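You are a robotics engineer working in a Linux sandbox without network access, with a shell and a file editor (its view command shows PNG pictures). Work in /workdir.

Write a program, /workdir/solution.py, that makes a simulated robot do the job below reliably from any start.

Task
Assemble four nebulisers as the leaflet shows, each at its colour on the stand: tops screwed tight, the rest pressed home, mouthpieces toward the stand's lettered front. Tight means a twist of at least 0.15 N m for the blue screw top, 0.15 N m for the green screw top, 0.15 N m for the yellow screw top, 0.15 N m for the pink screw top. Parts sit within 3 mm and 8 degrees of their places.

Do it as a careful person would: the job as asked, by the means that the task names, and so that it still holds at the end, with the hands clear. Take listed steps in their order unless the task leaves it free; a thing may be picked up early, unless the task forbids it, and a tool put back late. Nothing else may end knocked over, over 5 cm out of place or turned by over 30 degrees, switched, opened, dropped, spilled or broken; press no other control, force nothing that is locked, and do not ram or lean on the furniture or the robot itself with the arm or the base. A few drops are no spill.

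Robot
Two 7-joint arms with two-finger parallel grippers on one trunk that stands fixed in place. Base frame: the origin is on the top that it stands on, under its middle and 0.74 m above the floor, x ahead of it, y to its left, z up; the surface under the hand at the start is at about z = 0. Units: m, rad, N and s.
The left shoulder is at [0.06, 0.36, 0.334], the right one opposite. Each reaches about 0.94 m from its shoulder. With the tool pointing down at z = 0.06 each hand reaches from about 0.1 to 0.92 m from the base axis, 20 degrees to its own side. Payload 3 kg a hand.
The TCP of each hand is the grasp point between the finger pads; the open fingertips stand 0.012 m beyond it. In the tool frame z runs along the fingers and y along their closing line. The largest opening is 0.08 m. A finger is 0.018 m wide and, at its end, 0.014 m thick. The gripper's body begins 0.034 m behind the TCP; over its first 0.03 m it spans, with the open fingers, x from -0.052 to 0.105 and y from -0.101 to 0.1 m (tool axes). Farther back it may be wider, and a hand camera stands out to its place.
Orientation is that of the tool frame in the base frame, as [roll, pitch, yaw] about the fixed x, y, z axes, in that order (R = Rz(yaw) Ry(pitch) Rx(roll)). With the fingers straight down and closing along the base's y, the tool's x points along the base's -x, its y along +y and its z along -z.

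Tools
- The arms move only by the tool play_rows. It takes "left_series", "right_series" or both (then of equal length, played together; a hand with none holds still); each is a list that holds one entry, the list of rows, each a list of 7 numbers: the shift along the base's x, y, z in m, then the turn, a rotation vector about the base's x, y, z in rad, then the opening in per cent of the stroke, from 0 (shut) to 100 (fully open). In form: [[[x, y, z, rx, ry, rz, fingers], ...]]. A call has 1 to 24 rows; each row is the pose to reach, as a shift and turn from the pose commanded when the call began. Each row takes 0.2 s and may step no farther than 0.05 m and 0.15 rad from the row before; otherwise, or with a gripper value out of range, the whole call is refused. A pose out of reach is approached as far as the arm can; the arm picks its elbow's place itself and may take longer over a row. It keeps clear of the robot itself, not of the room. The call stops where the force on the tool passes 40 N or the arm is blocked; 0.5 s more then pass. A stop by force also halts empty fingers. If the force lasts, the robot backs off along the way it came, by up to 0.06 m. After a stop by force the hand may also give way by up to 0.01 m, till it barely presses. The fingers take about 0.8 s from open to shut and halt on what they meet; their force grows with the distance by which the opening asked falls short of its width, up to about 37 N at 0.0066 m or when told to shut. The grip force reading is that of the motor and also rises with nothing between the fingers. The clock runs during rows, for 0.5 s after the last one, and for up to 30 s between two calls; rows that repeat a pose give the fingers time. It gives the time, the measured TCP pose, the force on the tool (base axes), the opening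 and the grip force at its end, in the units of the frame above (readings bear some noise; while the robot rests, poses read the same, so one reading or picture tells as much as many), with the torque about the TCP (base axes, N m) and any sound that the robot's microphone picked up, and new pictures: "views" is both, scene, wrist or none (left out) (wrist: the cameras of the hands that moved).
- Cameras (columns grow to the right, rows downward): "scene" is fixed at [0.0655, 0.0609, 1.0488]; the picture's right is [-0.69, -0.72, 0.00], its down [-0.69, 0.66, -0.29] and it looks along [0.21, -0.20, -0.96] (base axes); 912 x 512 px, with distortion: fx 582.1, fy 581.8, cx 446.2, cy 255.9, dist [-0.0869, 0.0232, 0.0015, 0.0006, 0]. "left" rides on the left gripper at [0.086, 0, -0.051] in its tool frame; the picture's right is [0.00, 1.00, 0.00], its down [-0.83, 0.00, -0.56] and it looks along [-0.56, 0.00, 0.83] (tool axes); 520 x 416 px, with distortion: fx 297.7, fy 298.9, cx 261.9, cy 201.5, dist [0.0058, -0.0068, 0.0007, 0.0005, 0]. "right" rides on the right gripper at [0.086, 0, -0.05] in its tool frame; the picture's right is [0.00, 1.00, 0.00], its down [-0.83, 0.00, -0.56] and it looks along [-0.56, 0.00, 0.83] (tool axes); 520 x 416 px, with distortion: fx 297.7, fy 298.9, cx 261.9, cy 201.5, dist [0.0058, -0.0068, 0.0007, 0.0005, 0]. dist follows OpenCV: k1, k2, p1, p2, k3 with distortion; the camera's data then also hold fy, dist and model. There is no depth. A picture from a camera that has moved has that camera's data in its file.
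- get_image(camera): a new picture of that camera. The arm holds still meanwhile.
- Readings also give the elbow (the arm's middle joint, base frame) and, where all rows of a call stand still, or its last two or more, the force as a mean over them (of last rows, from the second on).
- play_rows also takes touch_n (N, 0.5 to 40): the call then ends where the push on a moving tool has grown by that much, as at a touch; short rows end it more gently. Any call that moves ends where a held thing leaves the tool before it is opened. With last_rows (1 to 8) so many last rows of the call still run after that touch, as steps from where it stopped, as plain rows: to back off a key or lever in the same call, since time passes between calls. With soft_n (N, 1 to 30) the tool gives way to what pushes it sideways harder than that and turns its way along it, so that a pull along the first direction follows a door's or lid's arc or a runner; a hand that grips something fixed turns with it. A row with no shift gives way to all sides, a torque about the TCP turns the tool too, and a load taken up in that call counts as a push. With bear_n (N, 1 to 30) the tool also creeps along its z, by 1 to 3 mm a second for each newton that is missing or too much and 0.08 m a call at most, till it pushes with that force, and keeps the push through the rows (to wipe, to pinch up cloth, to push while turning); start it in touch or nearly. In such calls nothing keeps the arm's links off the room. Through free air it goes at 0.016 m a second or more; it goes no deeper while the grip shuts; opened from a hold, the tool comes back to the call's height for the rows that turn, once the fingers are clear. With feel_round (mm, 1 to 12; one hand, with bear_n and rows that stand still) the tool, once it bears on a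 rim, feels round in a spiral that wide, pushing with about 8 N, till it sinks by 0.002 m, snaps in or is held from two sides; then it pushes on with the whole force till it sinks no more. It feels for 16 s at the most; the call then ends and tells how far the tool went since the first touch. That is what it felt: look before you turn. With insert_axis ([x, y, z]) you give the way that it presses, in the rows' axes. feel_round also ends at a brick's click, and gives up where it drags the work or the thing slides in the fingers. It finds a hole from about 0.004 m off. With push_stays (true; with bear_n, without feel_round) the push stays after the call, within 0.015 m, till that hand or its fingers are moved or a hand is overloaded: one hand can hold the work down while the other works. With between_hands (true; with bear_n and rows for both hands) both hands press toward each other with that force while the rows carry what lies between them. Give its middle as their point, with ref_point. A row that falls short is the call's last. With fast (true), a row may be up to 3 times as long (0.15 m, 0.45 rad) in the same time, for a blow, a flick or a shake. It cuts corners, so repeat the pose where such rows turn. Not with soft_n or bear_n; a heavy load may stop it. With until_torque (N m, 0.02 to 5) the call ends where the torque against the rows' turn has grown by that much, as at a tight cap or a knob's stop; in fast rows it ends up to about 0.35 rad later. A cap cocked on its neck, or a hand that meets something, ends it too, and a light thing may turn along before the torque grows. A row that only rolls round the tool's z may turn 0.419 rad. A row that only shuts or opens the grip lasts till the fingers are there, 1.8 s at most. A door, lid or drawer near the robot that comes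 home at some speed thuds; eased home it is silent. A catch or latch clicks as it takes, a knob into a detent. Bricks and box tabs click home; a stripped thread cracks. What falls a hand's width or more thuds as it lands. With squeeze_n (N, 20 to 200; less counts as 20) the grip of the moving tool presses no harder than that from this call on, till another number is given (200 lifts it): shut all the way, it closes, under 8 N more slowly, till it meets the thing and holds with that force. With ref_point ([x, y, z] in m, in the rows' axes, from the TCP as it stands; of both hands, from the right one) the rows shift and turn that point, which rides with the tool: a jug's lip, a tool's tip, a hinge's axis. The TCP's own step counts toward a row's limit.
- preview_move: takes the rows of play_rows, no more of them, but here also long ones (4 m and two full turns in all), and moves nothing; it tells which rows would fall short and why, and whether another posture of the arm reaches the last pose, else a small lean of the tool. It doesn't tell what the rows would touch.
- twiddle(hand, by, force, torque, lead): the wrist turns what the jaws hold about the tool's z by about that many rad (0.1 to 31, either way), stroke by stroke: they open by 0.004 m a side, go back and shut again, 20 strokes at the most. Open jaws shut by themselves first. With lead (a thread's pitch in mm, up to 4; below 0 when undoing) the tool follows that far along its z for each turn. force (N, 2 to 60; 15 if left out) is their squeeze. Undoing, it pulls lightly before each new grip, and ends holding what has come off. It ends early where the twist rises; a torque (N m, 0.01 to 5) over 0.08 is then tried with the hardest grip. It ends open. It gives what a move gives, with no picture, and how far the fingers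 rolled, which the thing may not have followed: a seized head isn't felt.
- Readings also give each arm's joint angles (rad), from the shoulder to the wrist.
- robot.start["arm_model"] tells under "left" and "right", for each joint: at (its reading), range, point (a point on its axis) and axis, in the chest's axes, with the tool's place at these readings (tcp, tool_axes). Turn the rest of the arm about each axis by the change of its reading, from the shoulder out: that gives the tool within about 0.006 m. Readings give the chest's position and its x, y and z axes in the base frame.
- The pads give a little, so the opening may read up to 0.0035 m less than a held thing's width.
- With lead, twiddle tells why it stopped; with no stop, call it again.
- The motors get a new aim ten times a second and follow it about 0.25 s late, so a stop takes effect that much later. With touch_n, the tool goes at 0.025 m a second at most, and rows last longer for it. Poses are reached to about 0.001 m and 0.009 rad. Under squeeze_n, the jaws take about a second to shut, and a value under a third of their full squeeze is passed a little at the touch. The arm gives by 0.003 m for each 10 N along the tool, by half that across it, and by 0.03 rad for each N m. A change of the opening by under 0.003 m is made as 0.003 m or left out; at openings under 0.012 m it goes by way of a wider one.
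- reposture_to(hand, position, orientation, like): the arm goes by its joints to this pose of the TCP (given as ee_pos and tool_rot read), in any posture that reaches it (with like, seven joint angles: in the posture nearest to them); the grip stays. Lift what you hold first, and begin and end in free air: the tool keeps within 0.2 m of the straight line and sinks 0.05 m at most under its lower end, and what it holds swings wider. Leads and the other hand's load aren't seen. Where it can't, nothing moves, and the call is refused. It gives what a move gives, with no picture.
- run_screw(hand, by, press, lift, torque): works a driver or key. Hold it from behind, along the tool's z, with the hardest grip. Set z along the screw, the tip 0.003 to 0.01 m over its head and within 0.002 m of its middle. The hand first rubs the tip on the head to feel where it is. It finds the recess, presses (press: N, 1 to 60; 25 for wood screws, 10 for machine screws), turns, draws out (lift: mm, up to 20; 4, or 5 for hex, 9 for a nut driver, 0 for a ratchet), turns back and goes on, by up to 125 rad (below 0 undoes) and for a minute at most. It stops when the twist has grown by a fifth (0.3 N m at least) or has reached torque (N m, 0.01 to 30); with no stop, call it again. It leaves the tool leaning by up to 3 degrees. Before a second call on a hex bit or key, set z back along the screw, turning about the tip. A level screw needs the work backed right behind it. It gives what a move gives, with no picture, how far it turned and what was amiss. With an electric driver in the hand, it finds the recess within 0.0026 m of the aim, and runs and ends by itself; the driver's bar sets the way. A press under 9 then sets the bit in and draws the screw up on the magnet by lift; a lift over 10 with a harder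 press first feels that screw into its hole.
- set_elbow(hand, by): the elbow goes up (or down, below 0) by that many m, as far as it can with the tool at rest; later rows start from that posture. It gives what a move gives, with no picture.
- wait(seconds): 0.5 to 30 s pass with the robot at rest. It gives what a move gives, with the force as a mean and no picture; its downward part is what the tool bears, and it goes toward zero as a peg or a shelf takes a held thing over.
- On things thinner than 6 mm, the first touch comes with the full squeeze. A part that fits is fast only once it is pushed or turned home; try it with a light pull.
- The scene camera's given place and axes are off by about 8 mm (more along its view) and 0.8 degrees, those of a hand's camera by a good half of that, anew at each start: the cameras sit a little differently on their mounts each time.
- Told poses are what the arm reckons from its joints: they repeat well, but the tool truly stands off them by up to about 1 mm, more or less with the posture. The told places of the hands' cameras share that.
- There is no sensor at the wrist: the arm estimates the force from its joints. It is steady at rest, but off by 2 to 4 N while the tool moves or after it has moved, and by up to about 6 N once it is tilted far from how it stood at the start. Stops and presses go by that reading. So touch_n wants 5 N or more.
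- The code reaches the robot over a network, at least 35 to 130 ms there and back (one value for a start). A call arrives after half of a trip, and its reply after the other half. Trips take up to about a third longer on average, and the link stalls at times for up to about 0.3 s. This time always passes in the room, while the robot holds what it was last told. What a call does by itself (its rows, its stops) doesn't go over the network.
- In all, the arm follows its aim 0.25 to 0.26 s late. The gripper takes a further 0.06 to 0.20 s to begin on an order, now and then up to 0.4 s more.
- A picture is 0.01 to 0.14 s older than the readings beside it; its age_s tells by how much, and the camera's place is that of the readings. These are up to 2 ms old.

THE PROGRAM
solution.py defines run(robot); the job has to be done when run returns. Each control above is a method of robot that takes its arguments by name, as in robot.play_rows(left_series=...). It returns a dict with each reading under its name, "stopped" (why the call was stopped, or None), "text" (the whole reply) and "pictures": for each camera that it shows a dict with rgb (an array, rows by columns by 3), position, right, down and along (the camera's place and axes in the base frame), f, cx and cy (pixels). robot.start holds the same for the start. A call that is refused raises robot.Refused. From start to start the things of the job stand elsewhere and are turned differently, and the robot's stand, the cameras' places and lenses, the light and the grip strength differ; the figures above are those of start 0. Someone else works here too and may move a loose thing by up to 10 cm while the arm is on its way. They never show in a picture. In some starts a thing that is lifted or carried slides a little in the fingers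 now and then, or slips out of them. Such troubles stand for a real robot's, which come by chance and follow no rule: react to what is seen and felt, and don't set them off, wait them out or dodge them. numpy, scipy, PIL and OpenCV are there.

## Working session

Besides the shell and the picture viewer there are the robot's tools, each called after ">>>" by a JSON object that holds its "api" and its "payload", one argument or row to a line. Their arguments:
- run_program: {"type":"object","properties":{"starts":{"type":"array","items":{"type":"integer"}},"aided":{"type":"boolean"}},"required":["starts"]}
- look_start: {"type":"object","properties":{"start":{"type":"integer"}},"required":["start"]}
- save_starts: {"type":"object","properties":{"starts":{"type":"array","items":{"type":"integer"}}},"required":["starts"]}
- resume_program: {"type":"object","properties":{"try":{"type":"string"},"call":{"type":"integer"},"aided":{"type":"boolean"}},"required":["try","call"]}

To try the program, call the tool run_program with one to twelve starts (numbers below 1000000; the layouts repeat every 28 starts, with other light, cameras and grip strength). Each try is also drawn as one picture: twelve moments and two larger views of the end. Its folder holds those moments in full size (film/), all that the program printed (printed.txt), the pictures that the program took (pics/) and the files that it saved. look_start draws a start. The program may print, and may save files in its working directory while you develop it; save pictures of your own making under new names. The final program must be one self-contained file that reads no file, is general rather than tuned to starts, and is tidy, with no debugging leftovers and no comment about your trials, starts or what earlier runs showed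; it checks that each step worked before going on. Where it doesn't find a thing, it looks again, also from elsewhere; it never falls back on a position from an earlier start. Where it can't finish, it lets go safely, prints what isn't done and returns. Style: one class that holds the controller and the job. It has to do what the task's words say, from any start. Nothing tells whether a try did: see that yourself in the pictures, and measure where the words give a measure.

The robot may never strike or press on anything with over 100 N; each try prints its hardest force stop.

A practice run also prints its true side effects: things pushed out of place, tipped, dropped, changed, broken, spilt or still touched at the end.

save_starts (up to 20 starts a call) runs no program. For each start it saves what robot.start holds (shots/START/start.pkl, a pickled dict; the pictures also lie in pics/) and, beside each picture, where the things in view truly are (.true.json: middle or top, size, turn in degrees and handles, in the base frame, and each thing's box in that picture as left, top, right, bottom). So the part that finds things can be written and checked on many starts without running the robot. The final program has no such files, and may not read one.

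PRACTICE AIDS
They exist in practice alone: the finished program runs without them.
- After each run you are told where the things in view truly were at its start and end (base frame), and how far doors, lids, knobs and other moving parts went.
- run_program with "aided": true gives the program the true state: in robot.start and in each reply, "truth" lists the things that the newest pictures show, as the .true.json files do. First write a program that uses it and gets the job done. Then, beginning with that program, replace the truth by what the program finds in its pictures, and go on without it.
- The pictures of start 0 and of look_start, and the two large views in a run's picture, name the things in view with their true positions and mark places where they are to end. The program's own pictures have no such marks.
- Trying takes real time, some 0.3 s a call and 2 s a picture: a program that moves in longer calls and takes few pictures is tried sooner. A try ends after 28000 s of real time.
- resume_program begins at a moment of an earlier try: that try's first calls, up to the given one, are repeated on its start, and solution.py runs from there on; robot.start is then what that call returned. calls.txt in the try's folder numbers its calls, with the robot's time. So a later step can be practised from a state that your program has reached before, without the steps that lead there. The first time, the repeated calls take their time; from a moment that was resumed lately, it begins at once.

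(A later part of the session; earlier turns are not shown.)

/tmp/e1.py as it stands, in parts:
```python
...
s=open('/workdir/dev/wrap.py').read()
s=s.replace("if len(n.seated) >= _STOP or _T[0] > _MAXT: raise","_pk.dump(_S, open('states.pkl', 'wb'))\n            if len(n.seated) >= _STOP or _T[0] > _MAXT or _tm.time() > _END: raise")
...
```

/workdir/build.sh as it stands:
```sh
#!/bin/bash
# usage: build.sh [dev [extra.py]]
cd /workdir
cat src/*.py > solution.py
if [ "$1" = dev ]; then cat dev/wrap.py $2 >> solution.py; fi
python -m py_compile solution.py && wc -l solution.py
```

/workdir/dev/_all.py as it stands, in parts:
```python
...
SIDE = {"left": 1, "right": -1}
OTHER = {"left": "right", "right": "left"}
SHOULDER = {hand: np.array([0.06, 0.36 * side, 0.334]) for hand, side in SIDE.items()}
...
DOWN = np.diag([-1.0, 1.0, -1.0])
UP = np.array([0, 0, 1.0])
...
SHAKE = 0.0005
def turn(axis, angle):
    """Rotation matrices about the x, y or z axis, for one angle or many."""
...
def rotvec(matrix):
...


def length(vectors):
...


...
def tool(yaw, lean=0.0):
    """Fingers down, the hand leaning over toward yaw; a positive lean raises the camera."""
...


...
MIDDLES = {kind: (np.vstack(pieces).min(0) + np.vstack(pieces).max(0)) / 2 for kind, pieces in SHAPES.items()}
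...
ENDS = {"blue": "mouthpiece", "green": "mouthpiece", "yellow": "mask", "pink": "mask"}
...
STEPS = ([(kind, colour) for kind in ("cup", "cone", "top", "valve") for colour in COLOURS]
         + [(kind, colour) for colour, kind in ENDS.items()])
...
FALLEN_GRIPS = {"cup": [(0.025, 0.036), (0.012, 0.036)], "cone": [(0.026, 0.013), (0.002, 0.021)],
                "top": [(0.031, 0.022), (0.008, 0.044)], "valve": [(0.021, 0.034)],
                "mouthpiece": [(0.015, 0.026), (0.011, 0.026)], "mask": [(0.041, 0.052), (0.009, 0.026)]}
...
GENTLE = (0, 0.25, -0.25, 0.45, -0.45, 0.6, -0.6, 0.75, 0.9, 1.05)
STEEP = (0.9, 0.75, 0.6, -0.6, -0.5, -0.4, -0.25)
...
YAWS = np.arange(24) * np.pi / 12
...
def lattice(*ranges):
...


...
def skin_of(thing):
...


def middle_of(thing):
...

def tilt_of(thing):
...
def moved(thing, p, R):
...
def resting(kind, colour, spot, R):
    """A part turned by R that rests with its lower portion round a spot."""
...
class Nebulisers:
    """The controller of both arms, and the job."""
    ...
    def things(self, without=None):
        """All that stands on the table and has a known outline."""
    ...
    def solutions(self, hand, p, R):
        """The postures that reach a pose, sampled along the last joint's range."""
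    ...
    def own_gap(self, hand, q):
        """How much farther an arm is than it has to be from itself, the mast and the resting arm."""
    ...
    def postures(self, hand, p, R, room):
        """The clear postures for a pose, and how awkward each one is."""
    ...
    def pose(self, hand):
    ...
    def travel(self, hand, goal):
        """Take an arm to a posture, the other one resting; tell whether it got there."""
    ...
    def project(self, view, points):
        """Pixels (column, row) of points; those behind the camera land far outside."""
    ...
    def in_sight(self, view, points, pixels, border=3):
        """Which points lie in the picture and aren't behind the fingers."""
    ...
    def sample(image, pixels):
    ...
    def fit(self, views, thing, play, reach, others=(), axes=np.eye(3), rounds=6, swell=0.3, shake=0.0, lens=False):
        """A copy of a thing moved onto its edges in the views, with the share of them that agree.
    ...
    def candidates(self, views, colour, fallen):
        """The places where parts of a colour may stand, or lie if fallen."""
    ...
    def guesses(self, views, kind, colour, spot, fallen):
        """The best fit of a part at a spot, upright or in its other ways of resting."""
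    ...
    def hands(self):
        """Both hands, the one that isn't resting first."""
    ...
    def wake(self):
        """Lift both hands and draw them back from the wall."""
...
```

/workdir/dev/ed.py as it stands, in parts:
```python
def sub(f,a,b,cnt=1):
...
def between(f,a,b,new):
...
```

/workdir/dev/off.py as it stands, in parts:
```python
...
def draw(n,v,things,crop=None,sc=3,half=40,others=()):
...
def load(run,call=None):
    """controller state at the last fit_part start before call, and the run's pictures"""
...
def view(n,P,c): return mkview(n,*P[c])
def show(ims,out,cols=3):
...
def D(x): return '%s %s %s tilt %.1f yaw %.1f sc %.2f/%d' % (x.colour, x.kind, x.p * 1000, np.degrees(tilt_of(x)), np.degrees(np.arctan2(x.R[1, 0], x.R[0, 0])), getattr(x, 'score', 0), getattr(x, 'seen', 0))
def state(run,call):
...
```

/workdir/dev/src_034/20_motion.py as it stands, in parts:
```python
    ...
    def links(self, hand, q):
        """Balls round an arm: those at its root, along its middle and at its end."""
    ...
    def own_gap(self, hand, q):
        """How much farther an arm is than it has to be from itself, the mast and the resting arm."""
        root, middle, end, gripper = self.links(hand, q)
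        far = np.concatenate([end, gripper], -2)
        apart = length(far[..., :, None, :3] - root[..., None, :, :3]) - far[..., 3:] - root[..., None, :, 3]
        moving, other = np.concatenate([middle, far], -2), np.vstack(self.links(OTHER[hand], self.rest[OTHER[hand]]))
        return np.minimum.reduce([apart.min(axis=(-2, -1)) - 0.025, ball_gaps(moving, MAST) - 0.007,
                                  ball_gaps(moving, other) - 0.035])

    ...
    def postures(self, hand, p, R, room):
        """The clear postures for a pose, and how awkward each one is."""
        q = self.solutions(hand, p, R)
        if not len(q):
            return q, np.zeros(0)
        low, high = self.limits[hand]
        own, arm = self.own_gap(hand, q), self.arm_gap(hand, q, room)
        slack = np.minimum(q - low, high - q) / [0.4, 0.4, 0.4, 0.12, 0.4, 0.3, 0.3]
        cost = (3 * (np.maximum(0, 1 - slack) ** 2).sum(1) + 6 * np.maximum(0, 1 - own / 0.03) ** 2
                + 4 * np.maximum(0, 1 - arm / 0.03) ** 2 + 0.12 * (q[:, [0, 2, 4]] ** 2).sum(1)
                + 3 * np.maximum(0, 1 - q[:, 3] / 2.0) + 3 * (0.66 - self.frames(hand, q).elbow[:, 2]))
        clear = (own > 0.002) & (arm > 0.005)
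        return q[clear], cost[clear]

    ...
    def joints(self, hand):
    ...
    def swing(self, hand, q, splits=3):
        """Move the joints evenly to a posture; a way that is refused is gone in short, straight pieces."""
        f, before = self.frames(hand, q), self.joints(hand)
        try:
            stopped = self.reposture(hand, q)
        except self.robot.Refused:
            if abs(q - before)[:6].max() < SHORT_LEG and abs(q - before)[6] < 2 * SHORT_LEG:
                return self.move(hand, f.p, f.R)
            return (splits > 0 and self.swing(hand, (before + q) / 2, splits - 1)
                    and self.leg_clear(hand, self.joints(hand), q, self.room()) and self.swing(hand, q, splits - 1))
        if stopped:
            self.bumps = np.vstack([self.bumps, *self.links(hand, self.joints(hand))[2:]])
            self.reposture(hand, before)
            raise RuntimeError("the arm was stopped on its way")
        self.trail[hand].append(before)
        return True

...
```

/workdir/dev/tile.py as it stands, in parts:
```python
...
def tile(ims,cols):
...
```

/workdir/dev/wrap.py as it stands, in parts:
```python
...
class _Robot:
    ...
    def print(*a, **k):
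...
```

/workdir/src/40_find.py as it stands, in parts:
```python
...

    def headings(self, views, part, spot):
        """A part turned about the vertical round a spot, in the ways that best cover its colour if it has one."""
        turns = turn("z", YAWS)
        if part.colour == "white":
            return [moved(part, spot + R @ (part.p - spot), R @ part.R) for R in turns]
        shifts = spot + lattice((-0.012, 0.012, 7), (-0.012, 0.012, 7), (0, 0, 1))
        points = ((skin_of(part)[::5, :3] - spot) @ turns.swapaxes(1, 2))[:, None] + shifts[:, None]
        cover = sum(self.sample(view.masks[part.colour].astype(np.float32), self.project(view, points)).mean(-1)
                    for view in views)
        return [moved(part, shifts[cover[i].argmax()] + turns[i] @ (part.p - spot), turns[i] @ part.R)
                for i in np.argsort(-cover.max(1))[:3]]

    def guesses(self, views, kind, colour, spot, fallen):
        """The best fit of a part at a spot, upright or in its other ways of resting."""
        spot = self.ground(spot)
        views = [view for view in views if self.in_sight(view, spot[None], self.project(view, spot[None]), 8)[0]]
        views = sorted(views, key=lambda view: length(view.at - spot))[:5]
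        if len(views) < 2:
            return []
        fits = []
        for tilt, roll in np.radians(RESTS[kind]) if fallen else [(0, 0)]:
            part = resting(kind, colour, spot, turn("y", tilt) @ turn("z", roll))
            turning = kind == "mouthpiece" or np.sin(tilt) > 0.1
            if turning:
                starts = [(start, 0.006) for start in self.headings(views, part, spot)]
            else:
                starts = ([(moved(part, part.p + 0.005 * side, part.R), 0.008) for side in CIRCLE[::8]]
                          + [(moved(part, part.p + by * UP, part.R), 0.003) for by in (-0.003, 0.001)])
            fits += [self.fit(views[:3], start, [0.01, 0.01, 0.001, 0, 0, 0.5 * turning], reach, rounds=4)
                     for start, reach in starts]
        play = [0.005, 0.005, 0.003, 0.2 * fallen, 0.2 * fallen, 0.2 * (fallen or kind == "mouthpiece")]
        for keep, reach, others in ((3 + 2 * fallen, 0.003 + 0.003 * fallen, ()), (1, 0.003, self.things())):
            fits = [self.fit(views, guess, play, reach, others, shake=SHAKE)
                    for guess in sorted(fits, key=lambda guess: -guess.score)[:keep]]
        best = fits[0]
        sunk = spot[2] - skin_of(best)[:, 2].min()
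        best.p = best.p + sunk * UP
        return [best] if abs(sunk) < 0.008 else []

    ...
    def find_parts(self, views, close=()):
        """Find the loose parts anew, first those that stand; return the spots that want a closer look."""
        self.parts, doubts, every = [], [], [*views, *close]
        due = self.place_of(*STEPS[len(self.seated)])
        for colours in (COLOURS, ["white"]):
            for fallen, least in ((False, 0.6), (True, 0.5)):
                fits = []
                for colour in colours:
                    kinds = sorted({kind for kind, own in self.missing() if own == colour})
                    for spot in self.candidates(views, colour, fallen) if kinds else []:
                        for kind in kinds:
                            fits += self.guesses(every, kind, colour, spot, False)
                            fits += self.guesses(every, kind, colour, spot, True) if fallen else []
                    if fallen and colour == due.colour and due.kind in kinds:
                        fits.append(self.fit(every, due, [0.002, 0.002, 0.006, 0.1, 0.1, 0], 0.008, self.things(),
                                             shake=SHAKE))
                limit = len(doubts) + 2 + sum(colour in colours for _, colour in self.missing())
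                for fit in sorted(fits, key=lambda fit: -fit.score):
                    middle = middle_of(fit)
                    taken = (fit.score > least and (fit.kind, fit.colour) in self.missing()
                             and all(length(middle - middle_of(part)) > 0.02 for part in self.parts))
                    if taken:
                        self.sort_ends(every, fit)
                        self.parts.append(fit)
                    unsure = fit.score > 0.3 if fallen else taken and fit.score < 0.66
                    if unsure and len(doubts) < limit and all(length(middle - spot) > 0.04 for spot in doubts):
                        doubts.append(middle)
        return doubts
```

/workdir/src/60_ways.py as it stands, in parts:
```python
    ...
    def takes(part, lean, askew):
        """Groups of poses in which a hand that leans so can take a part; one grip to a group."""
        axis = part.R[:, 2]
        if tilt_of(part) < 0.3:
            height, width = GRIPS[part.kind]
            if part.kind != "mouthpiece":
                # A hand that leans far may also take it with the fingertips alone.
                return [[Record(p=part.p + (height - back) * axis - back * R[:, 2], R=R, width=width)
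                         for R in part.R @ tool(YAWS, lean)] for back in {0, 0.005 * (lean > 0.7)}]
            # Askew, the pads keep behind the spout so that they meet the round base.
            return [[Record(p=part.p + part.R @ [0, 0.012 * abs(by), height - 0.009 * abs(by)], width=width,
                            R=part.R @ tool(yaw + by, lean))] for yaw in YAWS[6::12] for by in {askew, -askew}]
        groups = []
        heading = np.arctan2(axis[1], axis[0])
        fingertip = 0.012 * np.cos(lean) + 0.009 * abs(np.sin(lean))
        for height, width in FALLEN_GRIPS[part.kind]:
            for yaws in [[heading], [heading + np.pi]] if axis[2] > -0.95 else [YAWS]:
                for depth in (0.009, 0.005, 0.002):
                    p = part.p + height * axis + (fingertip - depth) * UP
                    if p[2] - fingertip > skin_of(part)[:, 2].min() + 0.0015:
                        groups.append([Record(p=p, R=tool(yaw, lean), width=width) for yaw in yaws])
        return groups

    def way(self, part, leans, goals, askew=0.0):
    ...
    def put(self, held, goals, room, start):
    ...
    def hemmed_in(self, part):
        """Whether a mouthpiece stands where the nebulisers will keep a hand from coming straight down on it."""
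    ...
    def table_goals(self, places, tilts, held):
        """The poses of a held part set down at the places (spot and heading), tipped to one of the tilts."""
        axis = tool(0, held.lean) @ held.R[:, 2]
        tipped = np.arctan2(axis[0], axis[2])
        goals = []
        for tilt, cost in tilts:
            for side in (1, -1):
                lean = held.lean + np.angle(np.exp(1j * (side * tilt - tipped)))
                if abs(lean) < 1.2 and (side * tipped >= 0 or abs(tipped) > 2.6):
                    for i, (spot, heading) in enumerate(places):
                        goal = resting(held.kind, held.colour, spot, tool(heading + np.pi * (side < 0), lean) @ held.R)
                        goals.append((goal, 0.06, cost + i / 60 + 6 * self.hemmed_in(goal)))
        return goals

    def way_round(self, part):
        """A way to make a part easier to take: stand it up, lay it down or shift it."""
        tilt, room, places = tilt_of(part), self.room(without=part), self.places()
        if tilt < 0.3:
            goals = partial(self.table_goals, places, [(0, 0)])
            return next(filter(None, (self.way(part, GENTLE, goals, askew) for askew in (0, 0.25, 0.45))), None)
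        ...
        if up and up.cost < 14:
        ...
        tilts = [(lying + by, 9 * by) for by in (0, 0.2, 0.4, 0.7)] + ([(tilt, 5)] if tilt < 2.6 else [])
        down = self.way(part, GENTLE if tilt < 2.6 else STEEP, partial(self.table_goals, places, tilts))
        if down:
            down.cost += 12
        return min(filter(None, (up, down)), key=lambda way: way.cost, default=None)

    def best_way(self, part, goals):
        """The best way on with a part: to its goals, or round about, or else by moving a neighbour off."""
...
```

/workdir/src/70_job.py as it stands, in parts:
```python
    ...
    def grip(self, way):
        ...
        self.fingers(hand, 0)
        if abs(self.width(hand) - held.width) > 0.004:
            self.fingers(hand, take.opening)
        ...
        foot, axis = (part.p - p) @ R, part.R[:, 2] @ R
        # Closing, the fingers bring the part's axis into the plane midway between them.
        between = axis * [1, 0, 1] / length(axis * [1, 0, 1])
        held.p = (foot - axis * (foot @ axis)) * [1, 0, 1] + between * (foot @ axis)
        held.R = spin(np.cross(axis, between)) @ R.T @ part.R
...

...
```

View /workdir/dev/t.png

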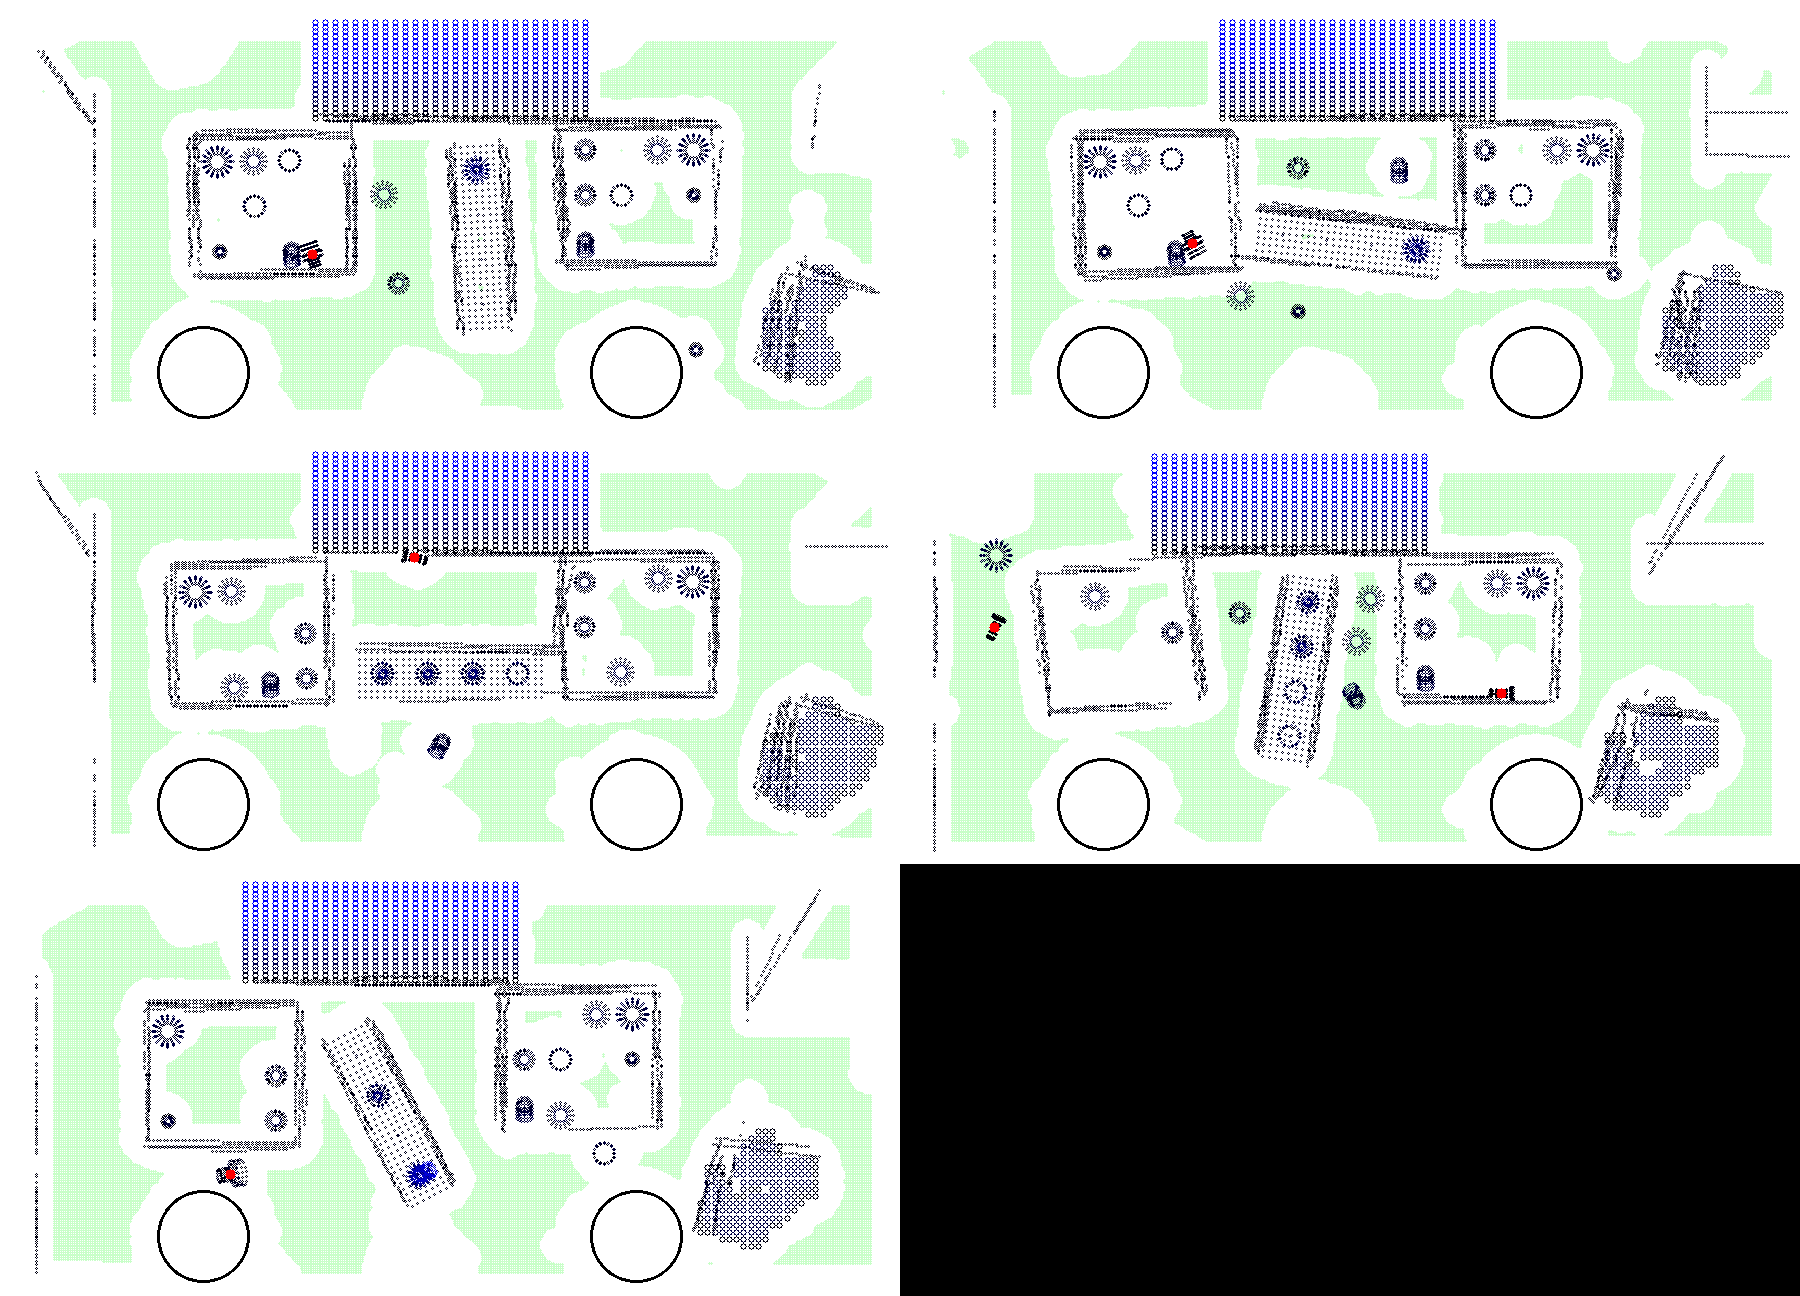

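```bash
cd /workdir && grep -n "DROP\|!!" runs/035_start30/trace.txt | cut -c1-110 | head -20; grep -B7 "nowhere to put" runs/035_start3[69]/trace.txt | cut -d- -f2- | sed -E 's/ +/ /g' | cut -c1-220
```

```text
40: 172  253.2 DROP blue top [366.7 301.1  89. ] tilt 35.1 yaw -5.6 sc 0.87/281
41: 175  257.7 !! blue top: a part slipped out of the fingers
106: 414  723.8 !! blue valve: a part is not where it was
113: 474  816.3 DROP blue valve [ 456.5 -261.    71.2] tilt 34.7 yaw -4.9 sc 0.73/234
114: 477  820.8 !! blue valve: a part slipped out of the fingers
123: 621 1103.1 !! blue valve: the part is not to be seen
132: 766 1427.4 !! blue valve: the part is not to be seen
141: 910 1746.4 !! blue valve: the part is not to be seen
150:1054 2050.5 !! blue valve: the part is not to be seen
159:1208 2359.0 !! blue valve: the part is not to be seen
168:1352 2652.7 !! blue valve: the part is not to be seen
177:1496 2949.6 !! blue valve: the part is not to be seen
186:1640 3237.6 !! blue valve: the part is not to be seen
235:1806 3521.4 DROP blue mouthpiece [216.3 306.3  98.2] tilt 34.1 yaw -96.9 sc 0.83/271
237:1809 3525.9 !! blue mouthpiece: a part slipped out of the fingers
 272 434.9 doubts [[260, -204, 22]] ['pink top [ 275.8 -192.9 28.7] tilt 110.2 yaw 34.7 sc 0.87/485']
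 272 434.9 stock cpu 28 None stand [274. 50.4 22.1] tilt 0.0 yaw -94.4 sc 0.85/788 bay 0.483 0.048 missing [] ycup:0.97 pmas:0.96 bcup:0.96 gcup:0.95 ymas:0.94 gmou:0.91 ytop:0.90 yval:0.87 gtop:0.85 btop:0.82 bmou:0.78 
 272 434.9 == top pink
 272 434.9 best_way way pink top(110) left lean -0.25 cost 4.3+8.8 take [ 269.7 -197.2 37.8] put [396.6 121.5 24.7] lean 0.95 tilt 41 tabl 
 285 473.3 refit off 3.1 pink top [ 277. -193.2 30.6] tilt 116.0 yaw 37.3 sc 0.72/168
 287 474.4 refit off 0.5 pink top [ 277. -193.3 30.6] tilt 116.6 yaw 39.2 sc 0.72/177
 291 480.9 grip True pink top [-6.2 0. 9.8] tilt 77.7 yaw 174.5 sc 0.87/485 w 0.0426
runs/035_start36/trace.txt: 292 482.3 !! pink top: there is nowhere to put the part
-
 208 309.9 doubts [[252, 265, 29], [304, 276, 21]] ['blue mouthpiece [259.7 265.8 3. ] tilt 0.0 yaw -83.5 sc 0.65/401', 'blue top [315. 260.5 28.6] tilt 110.7 yaw -33.2 sc 0.90/457']
 208 309.9 stock cpu 32 None stand [278.5 47.9 20.8] tilt 0.0 yaw -163.3 sc 0.74/886 bay 0.483 0.012 missing [] gcup:0.98 ycup:0.98 ymas:0.97 pmas:0.95 ptop:0.92 pcup:0.90 gmou:0.90 gtop:0.86 bval:0.85 yval:0.83 ytop:0.8
 208 309.9 == top blue
 208 309.9 best_way way blue top(110) left lean -0.25 cost 2.5+9.9 take [310.9 266.7 37.6] put [343.9 -78.7 24.4] lean 0.96 tilt 41 tabl cpu 4
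 216 338.6 refit off 2.3 blue top [315.4 260.2 30.9] tilt 114.3 yaw -37.0 sc 0.70/155 truth-est [-0.3 1.4 -0.6] z [-0.011, 0.054] yaw 40.0 tilt 112
 218 339.8 refit off 0.6 blue top [315.3 260.1 30.2] tilt 113.1 yaw -36.0 sc 0.60/169 truth-est [-0.1 1.4 -0.3] z [-0.011, 0.054] yaw 40.0 tilt 112
 222 346.5 grip True blue top [-5.3 -0. 10.5] tilt 81.4 yaw 134.8 sc 0.90/457 w 0.0424
runs/035_start39/trace.txt: 223 347.9 !! blue top: there is nowhere to put the part
```

```bash
cd /workdir && sed -n '100,123p;186,200p' runs/035_start30/trace.txt | sed -E 's/ +/ /g' | cut -c1-250; cat > /tmp/a.py <<'E'
exec(open('/workdir/dev/off.py').read())
n,P=load('035_start30',621)
t=None
for c in sorted(P):
    if 477<c<621:
        for q in P[c][1].get('truth',[]):
            if 'blue' in q['name'] and 'valve' in q['name']: t=q; print(c,q['centre'],q['tilt'],q['yaw']); break
        if t: break
print(t)
ims=[]
for c in sorted(P):
    if 477<c<621:
        v=view(n,P,c); p=np.array(t['centre']) if t else np.array([.456,-.26,.02])
        if n.in_sight(v,p[None],n.project(v,p[None]))[0] and length(v.at-p)<.42: ims.append(draw(n,v,[],p,3,45))
show(ims[:12],'t.png',6)
E
python /tmp/a.py
```

```text
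 403 709.9 sight_stand True None stand [221.2 100. 21.1] tilt 0.0 yaw 8.8 sc 0.96/163
 403 709.9 judge blue top [109.9 83. 50.8] tilt 0.9 yaw 8.8 sc 0.93/111 off [-0.2 0.2 -0.3] truth-est [ 0.3 0.3 -12.1] z [0.04, 0.078] yaw -69.0 tilt 0 truth-est [0.3 0.3 0.9] z [0.052, 0.092] yaw 12.0 tilt 0
 403 709.9 == valve blue
 403 709.9 best_way way blue valve(0) right lean 0.00 cost 0.8+0.7 take [ 429.1 -174.3 29. ] put [110. 82.8 104.1] lean -0.00 tilt 0 seat 
 412 722.5 refit off 2.0 blue valve [ 431.1 -174.6 3. ] tilt 0.0 yaw -0.0 sc 0.78/120 truth-est [-1.1 -0.4 1.5] z [0.004, 0.043] yaw -90.0 tilt 0
 414 723.8 refit FAILED blue valve [ 431.1 -174.6 3. ] tilt 0.0 yaw -0.0 sc 0.00/150 truth []
 414 723.8 !! blue valve: a part is not where it was
 453 772.9 stock cpu 16 None stand [222.5 98.6 21.7] tilt 0.0 yaw 8.1 sc 0.90/730 bay 0.489 0.069 missing [] gcup:0.97 ycup:0.95 ymas:0.95 pmas:0.94 pcup:0.94 ptop:0.88 ytop:0.87 gval:0.85 yval:0.84 pval:0.83 gmou:0.82 bmou:0.80 gtop:0.79 bval:0.73 w
 453 772.9 == valve blue
 453 772.9 best_way way blue valve(0) right lean 0.00 cost 0.6+0.7 take [ 440.1 -239.1 29. ] put [111.1 82.8 104.7] lean -0.00 tilt 0 seat 
 464 803.2 refit off 1.2 blue valve [ 441.3 -239. 3.1] tilt 0.0 yaw -0.0 sc 0.76/122 truth-est [-1.3 -1. 1.4] z [0.004, 0.043] yaw -93.0 tilt 0
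 466 804.4 refit off 0.2 blue valve [ 441.2 -239.1 3.3] tilt 0.0 yaw 0.0 sc 0.75/149 truth-est [-1.2 -0.9 1.2] z [0.004, 0.043] yaw -93.0 tilt 0
 472 813.1 grip True blue valve [-0.2 0. 25.9] tilt 179.8 yaw -150.1 sc 0.73/234 w 0.0329
 474 816.3 DROP blue valve [ 456.5 -261. 71.2] tilt 34.7 yaw -4.9 sc 0.73/234
 477 820.8 !! blue valve: a part slipped out of the fingers
 516 869.8 doubts [[388, -187, 21]] []
 528 904.4 doubts [[389, -187, 21]] []
 561 959.3 doubts [[389, -187, 21]] []
 573 997.7 doubts [[389, -187, 21]] []
 609 1058.3 doubts [[389, -187, 21]] []
 621 1103.1 doubts [[387, -189, 21]] []
 621 1103.1 stock cpu 129 None stand [222.9 98.7 21. ] tilt 0.0 yaw 8.0 sc 0.70/2423 bay 0.489 0.069 missing [('valve', 'blue')] pmas:0.99 ycup:0.98 pcup:0.98 gcup:0.97 ymas:0.92 gtop:0.91 ytop:0.88 bmou:0.83 gval:0.80 yval:0.80 pval:0.79 ptop:0.77 g
 621 1103.1 == valve blue
 621 1103.1 !! blue valve: the part is not to be seen
1640 3237.6 !! blue valve: the part is not to be seen
1679 3303.9 doubts [[388, -188, 21]] []
1691 3334.7 doubts [[389, -187, 20]] ['blue valve [ 377.2 -202.7 19.9] tilt 89.5 yaw 26.2 sc 0.74/399']
1691 3334.7 stock cpu 30 None stand [222.4 98.5 21.1] tilt 0.0 yaw 8.0 sc 0.92/728 bay 0.489 0.069 missing [] pcup:0.97 ycup:0.96 gtop:0.95 gcup:0.95 pmas:0.95 ymas:0.90 gval:0.85 pval:0.85 ytop:0.84 bmou:0.83 ptop:0.80 yval:0.75 gmou:0.70 bval:0.74(
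1691 3334.7 == valve blue
1691 3334.7 best_way way yellow valve(0) left lean 0.00 cost 1.0+0.6 take [ 354.7 -174.7 29. ] put [474. 540. 26.] lean 0.00 tilt 0 tabl 
1702 3366.9 refit off 0.9 yellow valve [ 355.2 -175.4 3.1] tilt 0.0 yaw -0.0 sc 0.79/122 truth-est [-0.2 0.4 1.4] z [0.004, 0.043] yaw -91.0 tilt 0
1704 3368.1 refit off 0.1 yellow valve [ 355.3 -175.3 3.2] tilt 0.0 yaw -0.0 sc 0.79/154 truth-est [-0.3 0.3 1.3] z [0.004, 0.043] yaw -91.0 tilt 0
1710 3376.9 grip True yellow valve [-0.2 0. 26. ] tilt 180.0 yaw 135.0 sc 0.75/355 w 0.0322
1715 3384.5 in_hand px 1.9 sc 0.72/138 mid [-0.2 0. 6.5] -> [-0.1 -0.3 6.4] tilt 0.3 -> 1.0 truth (array([0.9, 0. , 6.3]), 0)
1717 3391.1 > play_rows l ['touch_n'] [473.6 541.2 25.3] F [0.5, 0.2, -2.0] w 0.0322 q7 -0.48 {'stopped': 'stopped in row 20 (left hand): touch', 'stopped in row 20 (left hand)': 'touch'}
1721 3395.7 refit off 2.6 yellow valve [472.7 541.1 0.7] tilt 0.0 yaw 45.2 sc 0.80/142 truth-est [ 0.3 -0.1 -0.2] z [0.0, 0.039] yaw -45.0 tilt 0
1721 3395.7 set_down None 
1721 3395.7 == valve blue
1721 3395.7 best_way way blue valve(89) left lean -0.60 cost 0.9+1.9 take [ 389.7 -185.8 33. ] put [342.1 540. 25.2] lean 0.80 tilt 9 tabl cpu 5
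482 [0.389, -0.187, 0.02] 90 -37.0
{'name': 'blue valve chamber', 'centre': [0.389, -0.187, 0.02], 'size': [0.034, 0.034, 0.039], 'yaw': -37.0, 'tilt': 90, 'foot_top_z': [0.0, 0.041]}
```

View /workdir/dev/t.png

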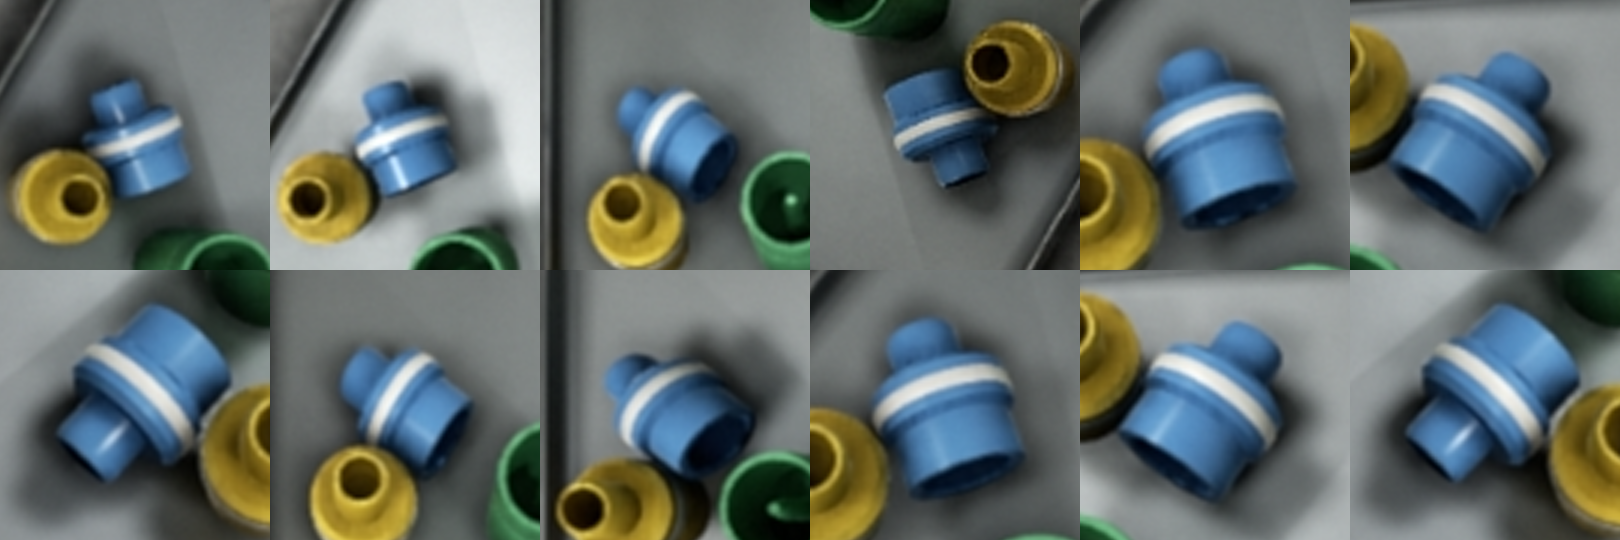

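```bash
cd /workdir && cat > /tmp/a.py <<'E'
exec(open('/workdir/dev/off.py').read())
np.set_printoptions(precision=1)
def headings(self, views, part, spot, K):
    turns = turn("z", YAWS)
    shifts = spot + lattice((-0.012, 0.012, 7), (-0.012, 0.012, 7), (0, 0, 1))
    points = ((skin_of(part)[::5, :3] - spot) @ turns.swapaxes(1, 2))[:, None] + shifts[:, None]
    cover = sum(self.sample(view.masks[part.colour].astype(np.float32), self.project(view, points)).mean(-1) for view in views)
    return [moved(part, shifts[cover[i].argmax()] + turns[i] @ (part.p - spot), turns[i] @ part.R) for i in np.argsort(-cover.max(1))[:K]]
for run,lo,hi,colour in (('035_start30',477,516,'blue'),('035_start30',528,561,'blue'),('035_start34',335,372,'pink'),('035_start31',277,315,'pink'),('035_start33',318,354,'pink')):
    n,P=load(run,hi+120); V=[view(n,P,c) for c in sorted(P) if lo<c<=hi]
    t=[q for c in sorted(P) if lo<c<=hi for q in P[c][1].get('truth',[]) if q['name'].startswith(colour+' valve')][0]
    n.parts=[p for p in n.parts if (p.kind,p.colour)!=('valve',colour)]
    spot=min(n.candidates(V,colour,True),key=lambda s:length(s[:2]-t['centre'][:2]))
    print(run,t['centre'],t['tilt'],spot*1000)
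    for K in (3,6,12,24):
        n.headings=lambda v,p,s:headings(n,v,p,s,K); t0=time.time()
        print('  ',K,[(D(g),middle_of(g)*1000) for g in n.guesses(V,'valve',colour,spot,True)],'%.1fs'%(time.time()-t0))
E
python /tmp/a.py
```

```text
035_start30 [0.389, -0.187, 0.02] 90 [ 384. -198.    0.]
   3 [('blue valve [ 374.9 -198.6   29.7] tilt 117.9 yaw -139.5 sc 0.43/221', array([ 387.7, -187.1,   20.6]))] 0.4s
   6 [('blue valve [ 376.1 -202.    19.7] tilt 88.9 yaw 55.1 sc 0.77/226', array([ 387.8, -186.4,   20. ]))] 0.5s
   12 [('blue valve [ 376.1 -202.    19.7] tilt 88.9 yaw 55.1 sc 0.77/226', array([ 387.8, -186.4,   20. ]))] 0.6s
   24 [('blue valve [ 376.1 -202.    19.7] tilt 88.9 yaw 55.1 sc 0.77/226', array([ 387.8, -186.4,   20. ]))] 1.0s
035_start30 [0.389, -0.187, 0.02] 90 [ 384. -195.    0.]
   3 [('blue valve [ 401.9 -178.    17.8] tilt 83.2 yaw -132.7 sc 0.39/135', array([ 385.5, -188.2,   20.2]))] 0.2s
   6 [('blue valve [ 401.9 -178.    17.8] tilt 83.2 yaw -132.7 sc 0.39/135', array([ 385.5, -188.2,   20.2]))] 0.3s
   12 [('blue valve [ 376.5 -201.9   20.6] tilt 91.6 yaw 162.1 sc 0.76/133', array([ 388.1, -186.3,   20.1]))] 0.4s
   24 [('blue valve [ 376.2 -201.7   20.9] tilt 92.2 yaw -72.7 sc 0.80/133', array([ 388. , -186.2,   20.2]))] 0.7sTraceback (most recent call last):
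  File "/tmp/a.py", line 11, in <module>
    t=[q for c in sorted(P) if lo<c<=hi for q in P[c][1].get('truth',[]) if q['name'].startswith(colour+' valve')][0]
      ~~~~~~~~~~~~~~~~~~~~~~~~~~~~~~~~~~~~~~~~~~~~~~~~~~~~~~~~~~~~~~~~~~~~~~~~~~~~~~~~~~~~~~~~~~~~~~~~~~~~~~~~~~~~^^^
IndexError: list index out of range
```

```bash
cd /workdir && cp -r src dev/src_035 && cat > /tmp/ed1.py <<'E'
exec(open('/workdir/dev/ed.py').read())
sub('20_motion.py','apart.min(axis=(-2, -1)) - 0.025','apart.min(axis=(-2, -1)) - 0.033')
sub('20_motion.py','6 * np.maximum(0, 1 - own / 0.03) ** 2','6 * np.maximum(0, 1 - own / 0.025) ** 2')
sub('20_motion.py','''            self.bumps = np.vstack([self.bumps, *self.links(hand, self.joints(hand))[2:]])
''','''            if "robot's body" not in stopped:
                self.bumps = np.vstack([self.bumps, *self.links(hand, self.joints(hand))[2:]])
''')
between('40_find.py','    def headings(','    def guesses(','''    def headings(self, views, part, spot):
        """A part turned to each heading round a spot, and shifted so as to cover its colour if it has one."""
        turns, shifts = turn("z", YAWS), np.tile(spot, (len(YAWS), 1))
        if part.colour != "white":
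            near = spot + lattice((-0.012, 0.012, 7), (-0.012, 0.012, 7), (0, 0, 1))
            points = ((skin_of(part)[::5, :3] - spot) @ turns.swapaxes(1, 2))[:, None] + near[:, None]
            cover = sum(self.sample(view.masks[part.colour].astype(np.float32), self.project(view, points)).mean(-1)
                        for view in views)
            shifts = near[cover.argmax(1)]
        return [moved(part, shift + R @ (part.p - spot), R @ part.R) for shift, R in zip(shifts, turns)]

''')
sub('40_find.py','''                        fits.append(self.fit(every, due, [0.002, 0.002, 0.006, 0.1, 0.1, 0], 0.008, self.things(),
                                             shake=SHAKE))
''','''                        fit = self.fit(every, due, [0.002, 0.002, 0.006, 0.1, 0.1, 0], 0.008, self.things(), shake=SHAKE)
                        fits += [fit] if fit.p[2] > due.p[2] - 0.004 else []
''')
sub('60_ways.py','''        for height, width in FALLEN_GRIPS[part.kind]:
            for yaws in [[heading], [heading + np.pi]] if axis[2] > -0.95 else [YAWS]:
                for depth in (0.009, 0.005, 0.002):
                    p = part.p + height * axis + (fingertip - depth) * UP
                    if p[2] - fingertip > skin_of(part)[:, 2].min() + 0.0015:
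                        groups.append([Record(p=p, R=tool(yaw, lean), width=width) for yaw in yaws])
        return groups
''','''        grips = [(height, width, heading) for height, width in FALLEN_GRIPS[part.kind]]
        if endwise:
            grips = [(MIDDLES[part.kind][2], 2 * MIDDLES[part.kind][2], heading + np.pi / 2)]
        for height, width, yaw in grips:
            for yaws in [[yaw], [yaw + np.pi]] if axis[2] > -0.95 else [YAWS]:
                for depth in (0.009, 0.005, 0.002):
                    p = part.p + height * axis + (fingertip - depth) * UP
                    if p[2] - fingertip > skin_of(part)[:, 2].min() + 0.0015:
                        groups.append([Record(p=p, R=tool(yaw, lean), width=width) for yaw in yaws])
        return groups
''')
E
cat dev/ed.py; python /tmp/ed1.py
```

```text
def sub(f,a,b,cnt=1):
    f='/workdir/src/'+f if not f.startswith('/') else f
    s=open(f).read(); assert a in s,(f,a); assert cnt==0 or s.count(a)==1,('ambiguous',f,a); open(f,'w').write(s.replace(a,b))
def between(f,a,b,new):
    f='/workdir/src/'+f
    s=open(f).read(); i=s.index(a); j=s.index(b,i+1) if b else len(s); open(f,'w').write(s[:i]+new+s[j:])
```

```bash
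cd /workdir && cat > /tmp/ed1.py <<'E'
exec(open('/workdir/dev/ed.py').read())
sub('60_ways.py','''        """Groups of poses in which a hand that leans so can take a part; one grip to a group."""''',
'''        """Groups of poses in which a hand that leans so can take a part; one grip to a group.

        askew turns the grip on a standing mouthpiece; a lying part is then taken by its ends.
        """''')
sub('60_ways.py','''        if endwise:
            grips = [(MIDDLES[part.kind][2], 2 * MIDDLES[part.kind][2], heading + np.pi / 2)]''','''        if askew:
            grips = [(MIDDLES[part.kind][2], 2 * MIDDLES[part.kind][2], heading + askew)]''')
between('60_ways.py','        tipped = np.arctan2(axis[0], axis[2])','    def way_round(','''        tipped = np.arctan2(axis[0], axis[2])
        holds = [(np.pi * (side < 0), held.lean + np.angle(np.exp(1j * (side * tilt - tipped))), cost)
                 for tilt, cost in tilts for side in (1, -1) if side * tipped >= 0 or abs(tipped) > 2.6]
        if abs(axis[1]) > 0.7:
            # Held by its ends, a part can only be laid down again.
            holds = [(np.copysign(np.pi / 2, axis[1]), lean, 0) for lean in {0, held.lean}]
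        goals = []
        for (aside, lean, cost), (i, (spot, heading)) in product(holds, enumerate(places)):
            if abs(lean) < 1.2:
                goal = resting(held.kind, held.colour, spot, tool(heading - aside, lean) @ held.R)
                goals.append((goal, 0.06, cost + i / 60 + 6 * self.hemmed_in(goal)))
        return goals

''')
sub('60_ways.py','''        down = self.way(part, GENTLE if tilt < 2.6 else STEEP, partial(self.table_goals, places, tilts))
        if down:
            down.cost += 12
        return min(filter(None, (up, down)), key=lambda way: way.cost, default=None)
''','''        goals = partial(self.table_goals, places, tilts)
        down = [self.way(part, GENTLE if tilt < 2.6 else STEEP, goals)]
        if tilt < 2.05 and part.kind not in ENDS.values() and not (down[0] and down[0].cost < 9):
            down.append(self.way(part, GENTLE, goals, np.pi / 2))
        for way in filter(None, down):
            way.cost += 12
        return min(filter(None, [up, *down]), key=lambda way: way.cost, default=None)
''')
sub('70_job.py','''        if abs(self.width(hand) - held.width) > 0.004:''','''        if abs(self.width(hand) - held.width) > 0.004 + 0.1 * held.width * held.fallen:''')
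sub('70_job.py','''        # Closing, the fingers bring the part's axis into the plane midway between them.
        between = axis * [1, 0, 1] / length(axis * [1, 0, 1])
''','''        # Closing, the fingers bring the part's axis into the plane midway between them, or square to it.
        between = axis * ([0, 1, 0] if abs(axis[1]) > 0.7 else [1, 0, 1])
        between /= length(between)
''')
E
python /tmp/ed1.py; cat > /tmp/a.py <<'E'
exec(open('/workdir/dev/off.py').read())
np.set_printoptions(precision=0)
def W(x): return 'None' if not x else 'way %s %s(%d) %s lean %.2f cost %.1f+%.1f w %.0f take %s put %s tilt %.0f %s' % (x.part.colour, x.part.kind, np.degrees(tilt_of(x.part)), x.held.hand, x.held.lean, x.take.cost, x.put.cost, x.held.width*1000, x.take.p * 1000, x.put.p * 1000, np.degrees(np.arccos(np.clip((x.put.R @ x.held.R)[2, 2], -1, 1))), x.goals.func.__name__[:4])
for run,c,step in (('035_start29',587,('cup','pink')),('035_start31',378,('valve','pink')),('035_start31',326,('valve','pink')),('035_start33',444,('valve','pink')),('035_start35',1482,('cone','pink')),('035_start37',2489,('cone','yellow')),('035_start32',1407,('top','yellow'))):
    n=state(run,c); n.shunned=[]
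    for part in n.parts:
        if tilt_of(part)>0.3:
            t=time.time(); print(run,W(n.best_way(part,partial(n.seat_goals,*step))),'%.0fs'%(time.time()-t))
for run,c,at in (('033_start49',426,(.188,-.366)),('033_start38',395,(.178,-.317)),('033_start34',240,(.207,-.43))):
    n=state(run,c); n.shunned=[]
    part=min(n.parts,key=lambda p:length(p.p[:2]-at))
    t=time.time(); print(run,W(n.best_way(part,partial(n.seat_goals,*STEPS[len(n.seated)]))),'%.0fs'%(time.time()-t))
E
python /tmp/a.py
```

```text
035_start29 way pink cup(88) right lean 0.90 cost 7.1+3.0 w 36 take [ 296. -369.   31.] put [399. -42.  29.] tilt 10 tabl 2s
035_start31 way pink valve(89) right lean 0.00 cost 0.7+0.6 w 39 take [255. 180.  30.] put [282. -12.  27.] tilt 90 tabl 2s
035_start31 way pink valve(89) right lean 0.00 cost 0.9+0.7 w 39 take [255. 180.  30.] put [210.  36.  27.] tilt 90 tabl 4s
035_start33 way pink valve(90) right lean 0.00 cost 0.8+0.9 w 39 take [273. 212.  30.] put [ 356. -181.   27.] tilt 90 tabl 1s
035_start35 None 1s
035_start37 way white cone(97) right lean 0.60 cost 8.7+0.5 w 38 take [ 245. -303.   25.] put [ 330. -300.   22.] tilt 98 tabl 2s
035_start37 way white cone(95) left lean -0.50 cost 2.0+4.7 w 13 take [347. 545.  22.] put [336. 537.  30.] tilt 14 tabl 13s
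035_start32 None 4s
033_start49 way white cone(0) left lean -0.50 cost 10.9+2.8 w 13 take [ 189. -366.   41.] put [250. -63.  79.] tilt 0 seat 6s
033_start38 way white cone(0) left lean 0.90 cost 12.2+1.7 w 13 take [ 181. -314.   39.] put [306. 544.  36.] tilt 0 tabl 6s
033_start34 way white cone(0) right lean 0.75 cost 8.3+1.0 w 13 take [ 194. -432.   40.] put [165.  62.  37.] tilt 0 tabl 4s
```

```bash
cd /workdir && cat > /tmp/probe.py <<'E'
def _work(n):
    n.wake()
    for h in n.hands(): n.travel(h, n.rest[h])
    rng = np.random.default_rng(int(abs(n.robot.start['left_ee_pos'][0]) * 1e5) + int(np.asarray(n.robot.start['pictures']['left']['rgb']).sum()) % 1000)
    out = []; t0 = _tm.time()
    for hand in SIDE:
        room = n.room()
        q, c = n.postures(hand, np.array([0.33, 0.2 * SIDE[hand], 0.2]), DOWN, room); n.travel(hand, q[c.argmin()])
        k = 0
        while k < 130 and _tm.time() - t0 < 1200:
            base = SHOULDER[hand if rng.random() < 0.7 else OTHER[hand]]
            a, r = rng.uniform(-1.7, 1.7), rng.uniform(0.11, 0.26)
            p = np.array([base[0] + r * np.cos(a), base[1] + r * np.sin(a), rng.choice([0.025, 0.04, 0.07, 0.11])])
            R = tool(rng.uniform(0, 2 * np.pi), rng.choice([0, 0.25, -0.25, 0.45, -0.45, 0.6, -0.6, 0.75, 0.9, 1.05]))
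            q = n.solutions(hand, p, R)
            if not len(q): continue
            own = n.own_gap(hand, q).max()
            if not -0.025 < own < 0.02: continue
            here, turned = n.pose(hand)
            try: rep = n.robot.r.preview_move(**{hand + '_series': [[list(map(float, p - here)) + list(map(float, rotvec(R @ turned.T))) + [60.0]]]})['text']
            except n.robot.Refused as e: rep = 'REFUSED ' + str(e)
            out.append((hand, p, R, own, rep, {h: n.joints(h) for h in SIDE})); k += 1
            if k % 10 == 0: _pk.dump(out, open('probe.pkl', 'wb'))
        n.travel(hand, n.rest[hand])
    _pk.dump(out, open('probe.pkl', 'wb'))
Nebulisers.work = _work
E
./build.sh dev /tmp/probe.py
```

```text
1821 solution.py
```

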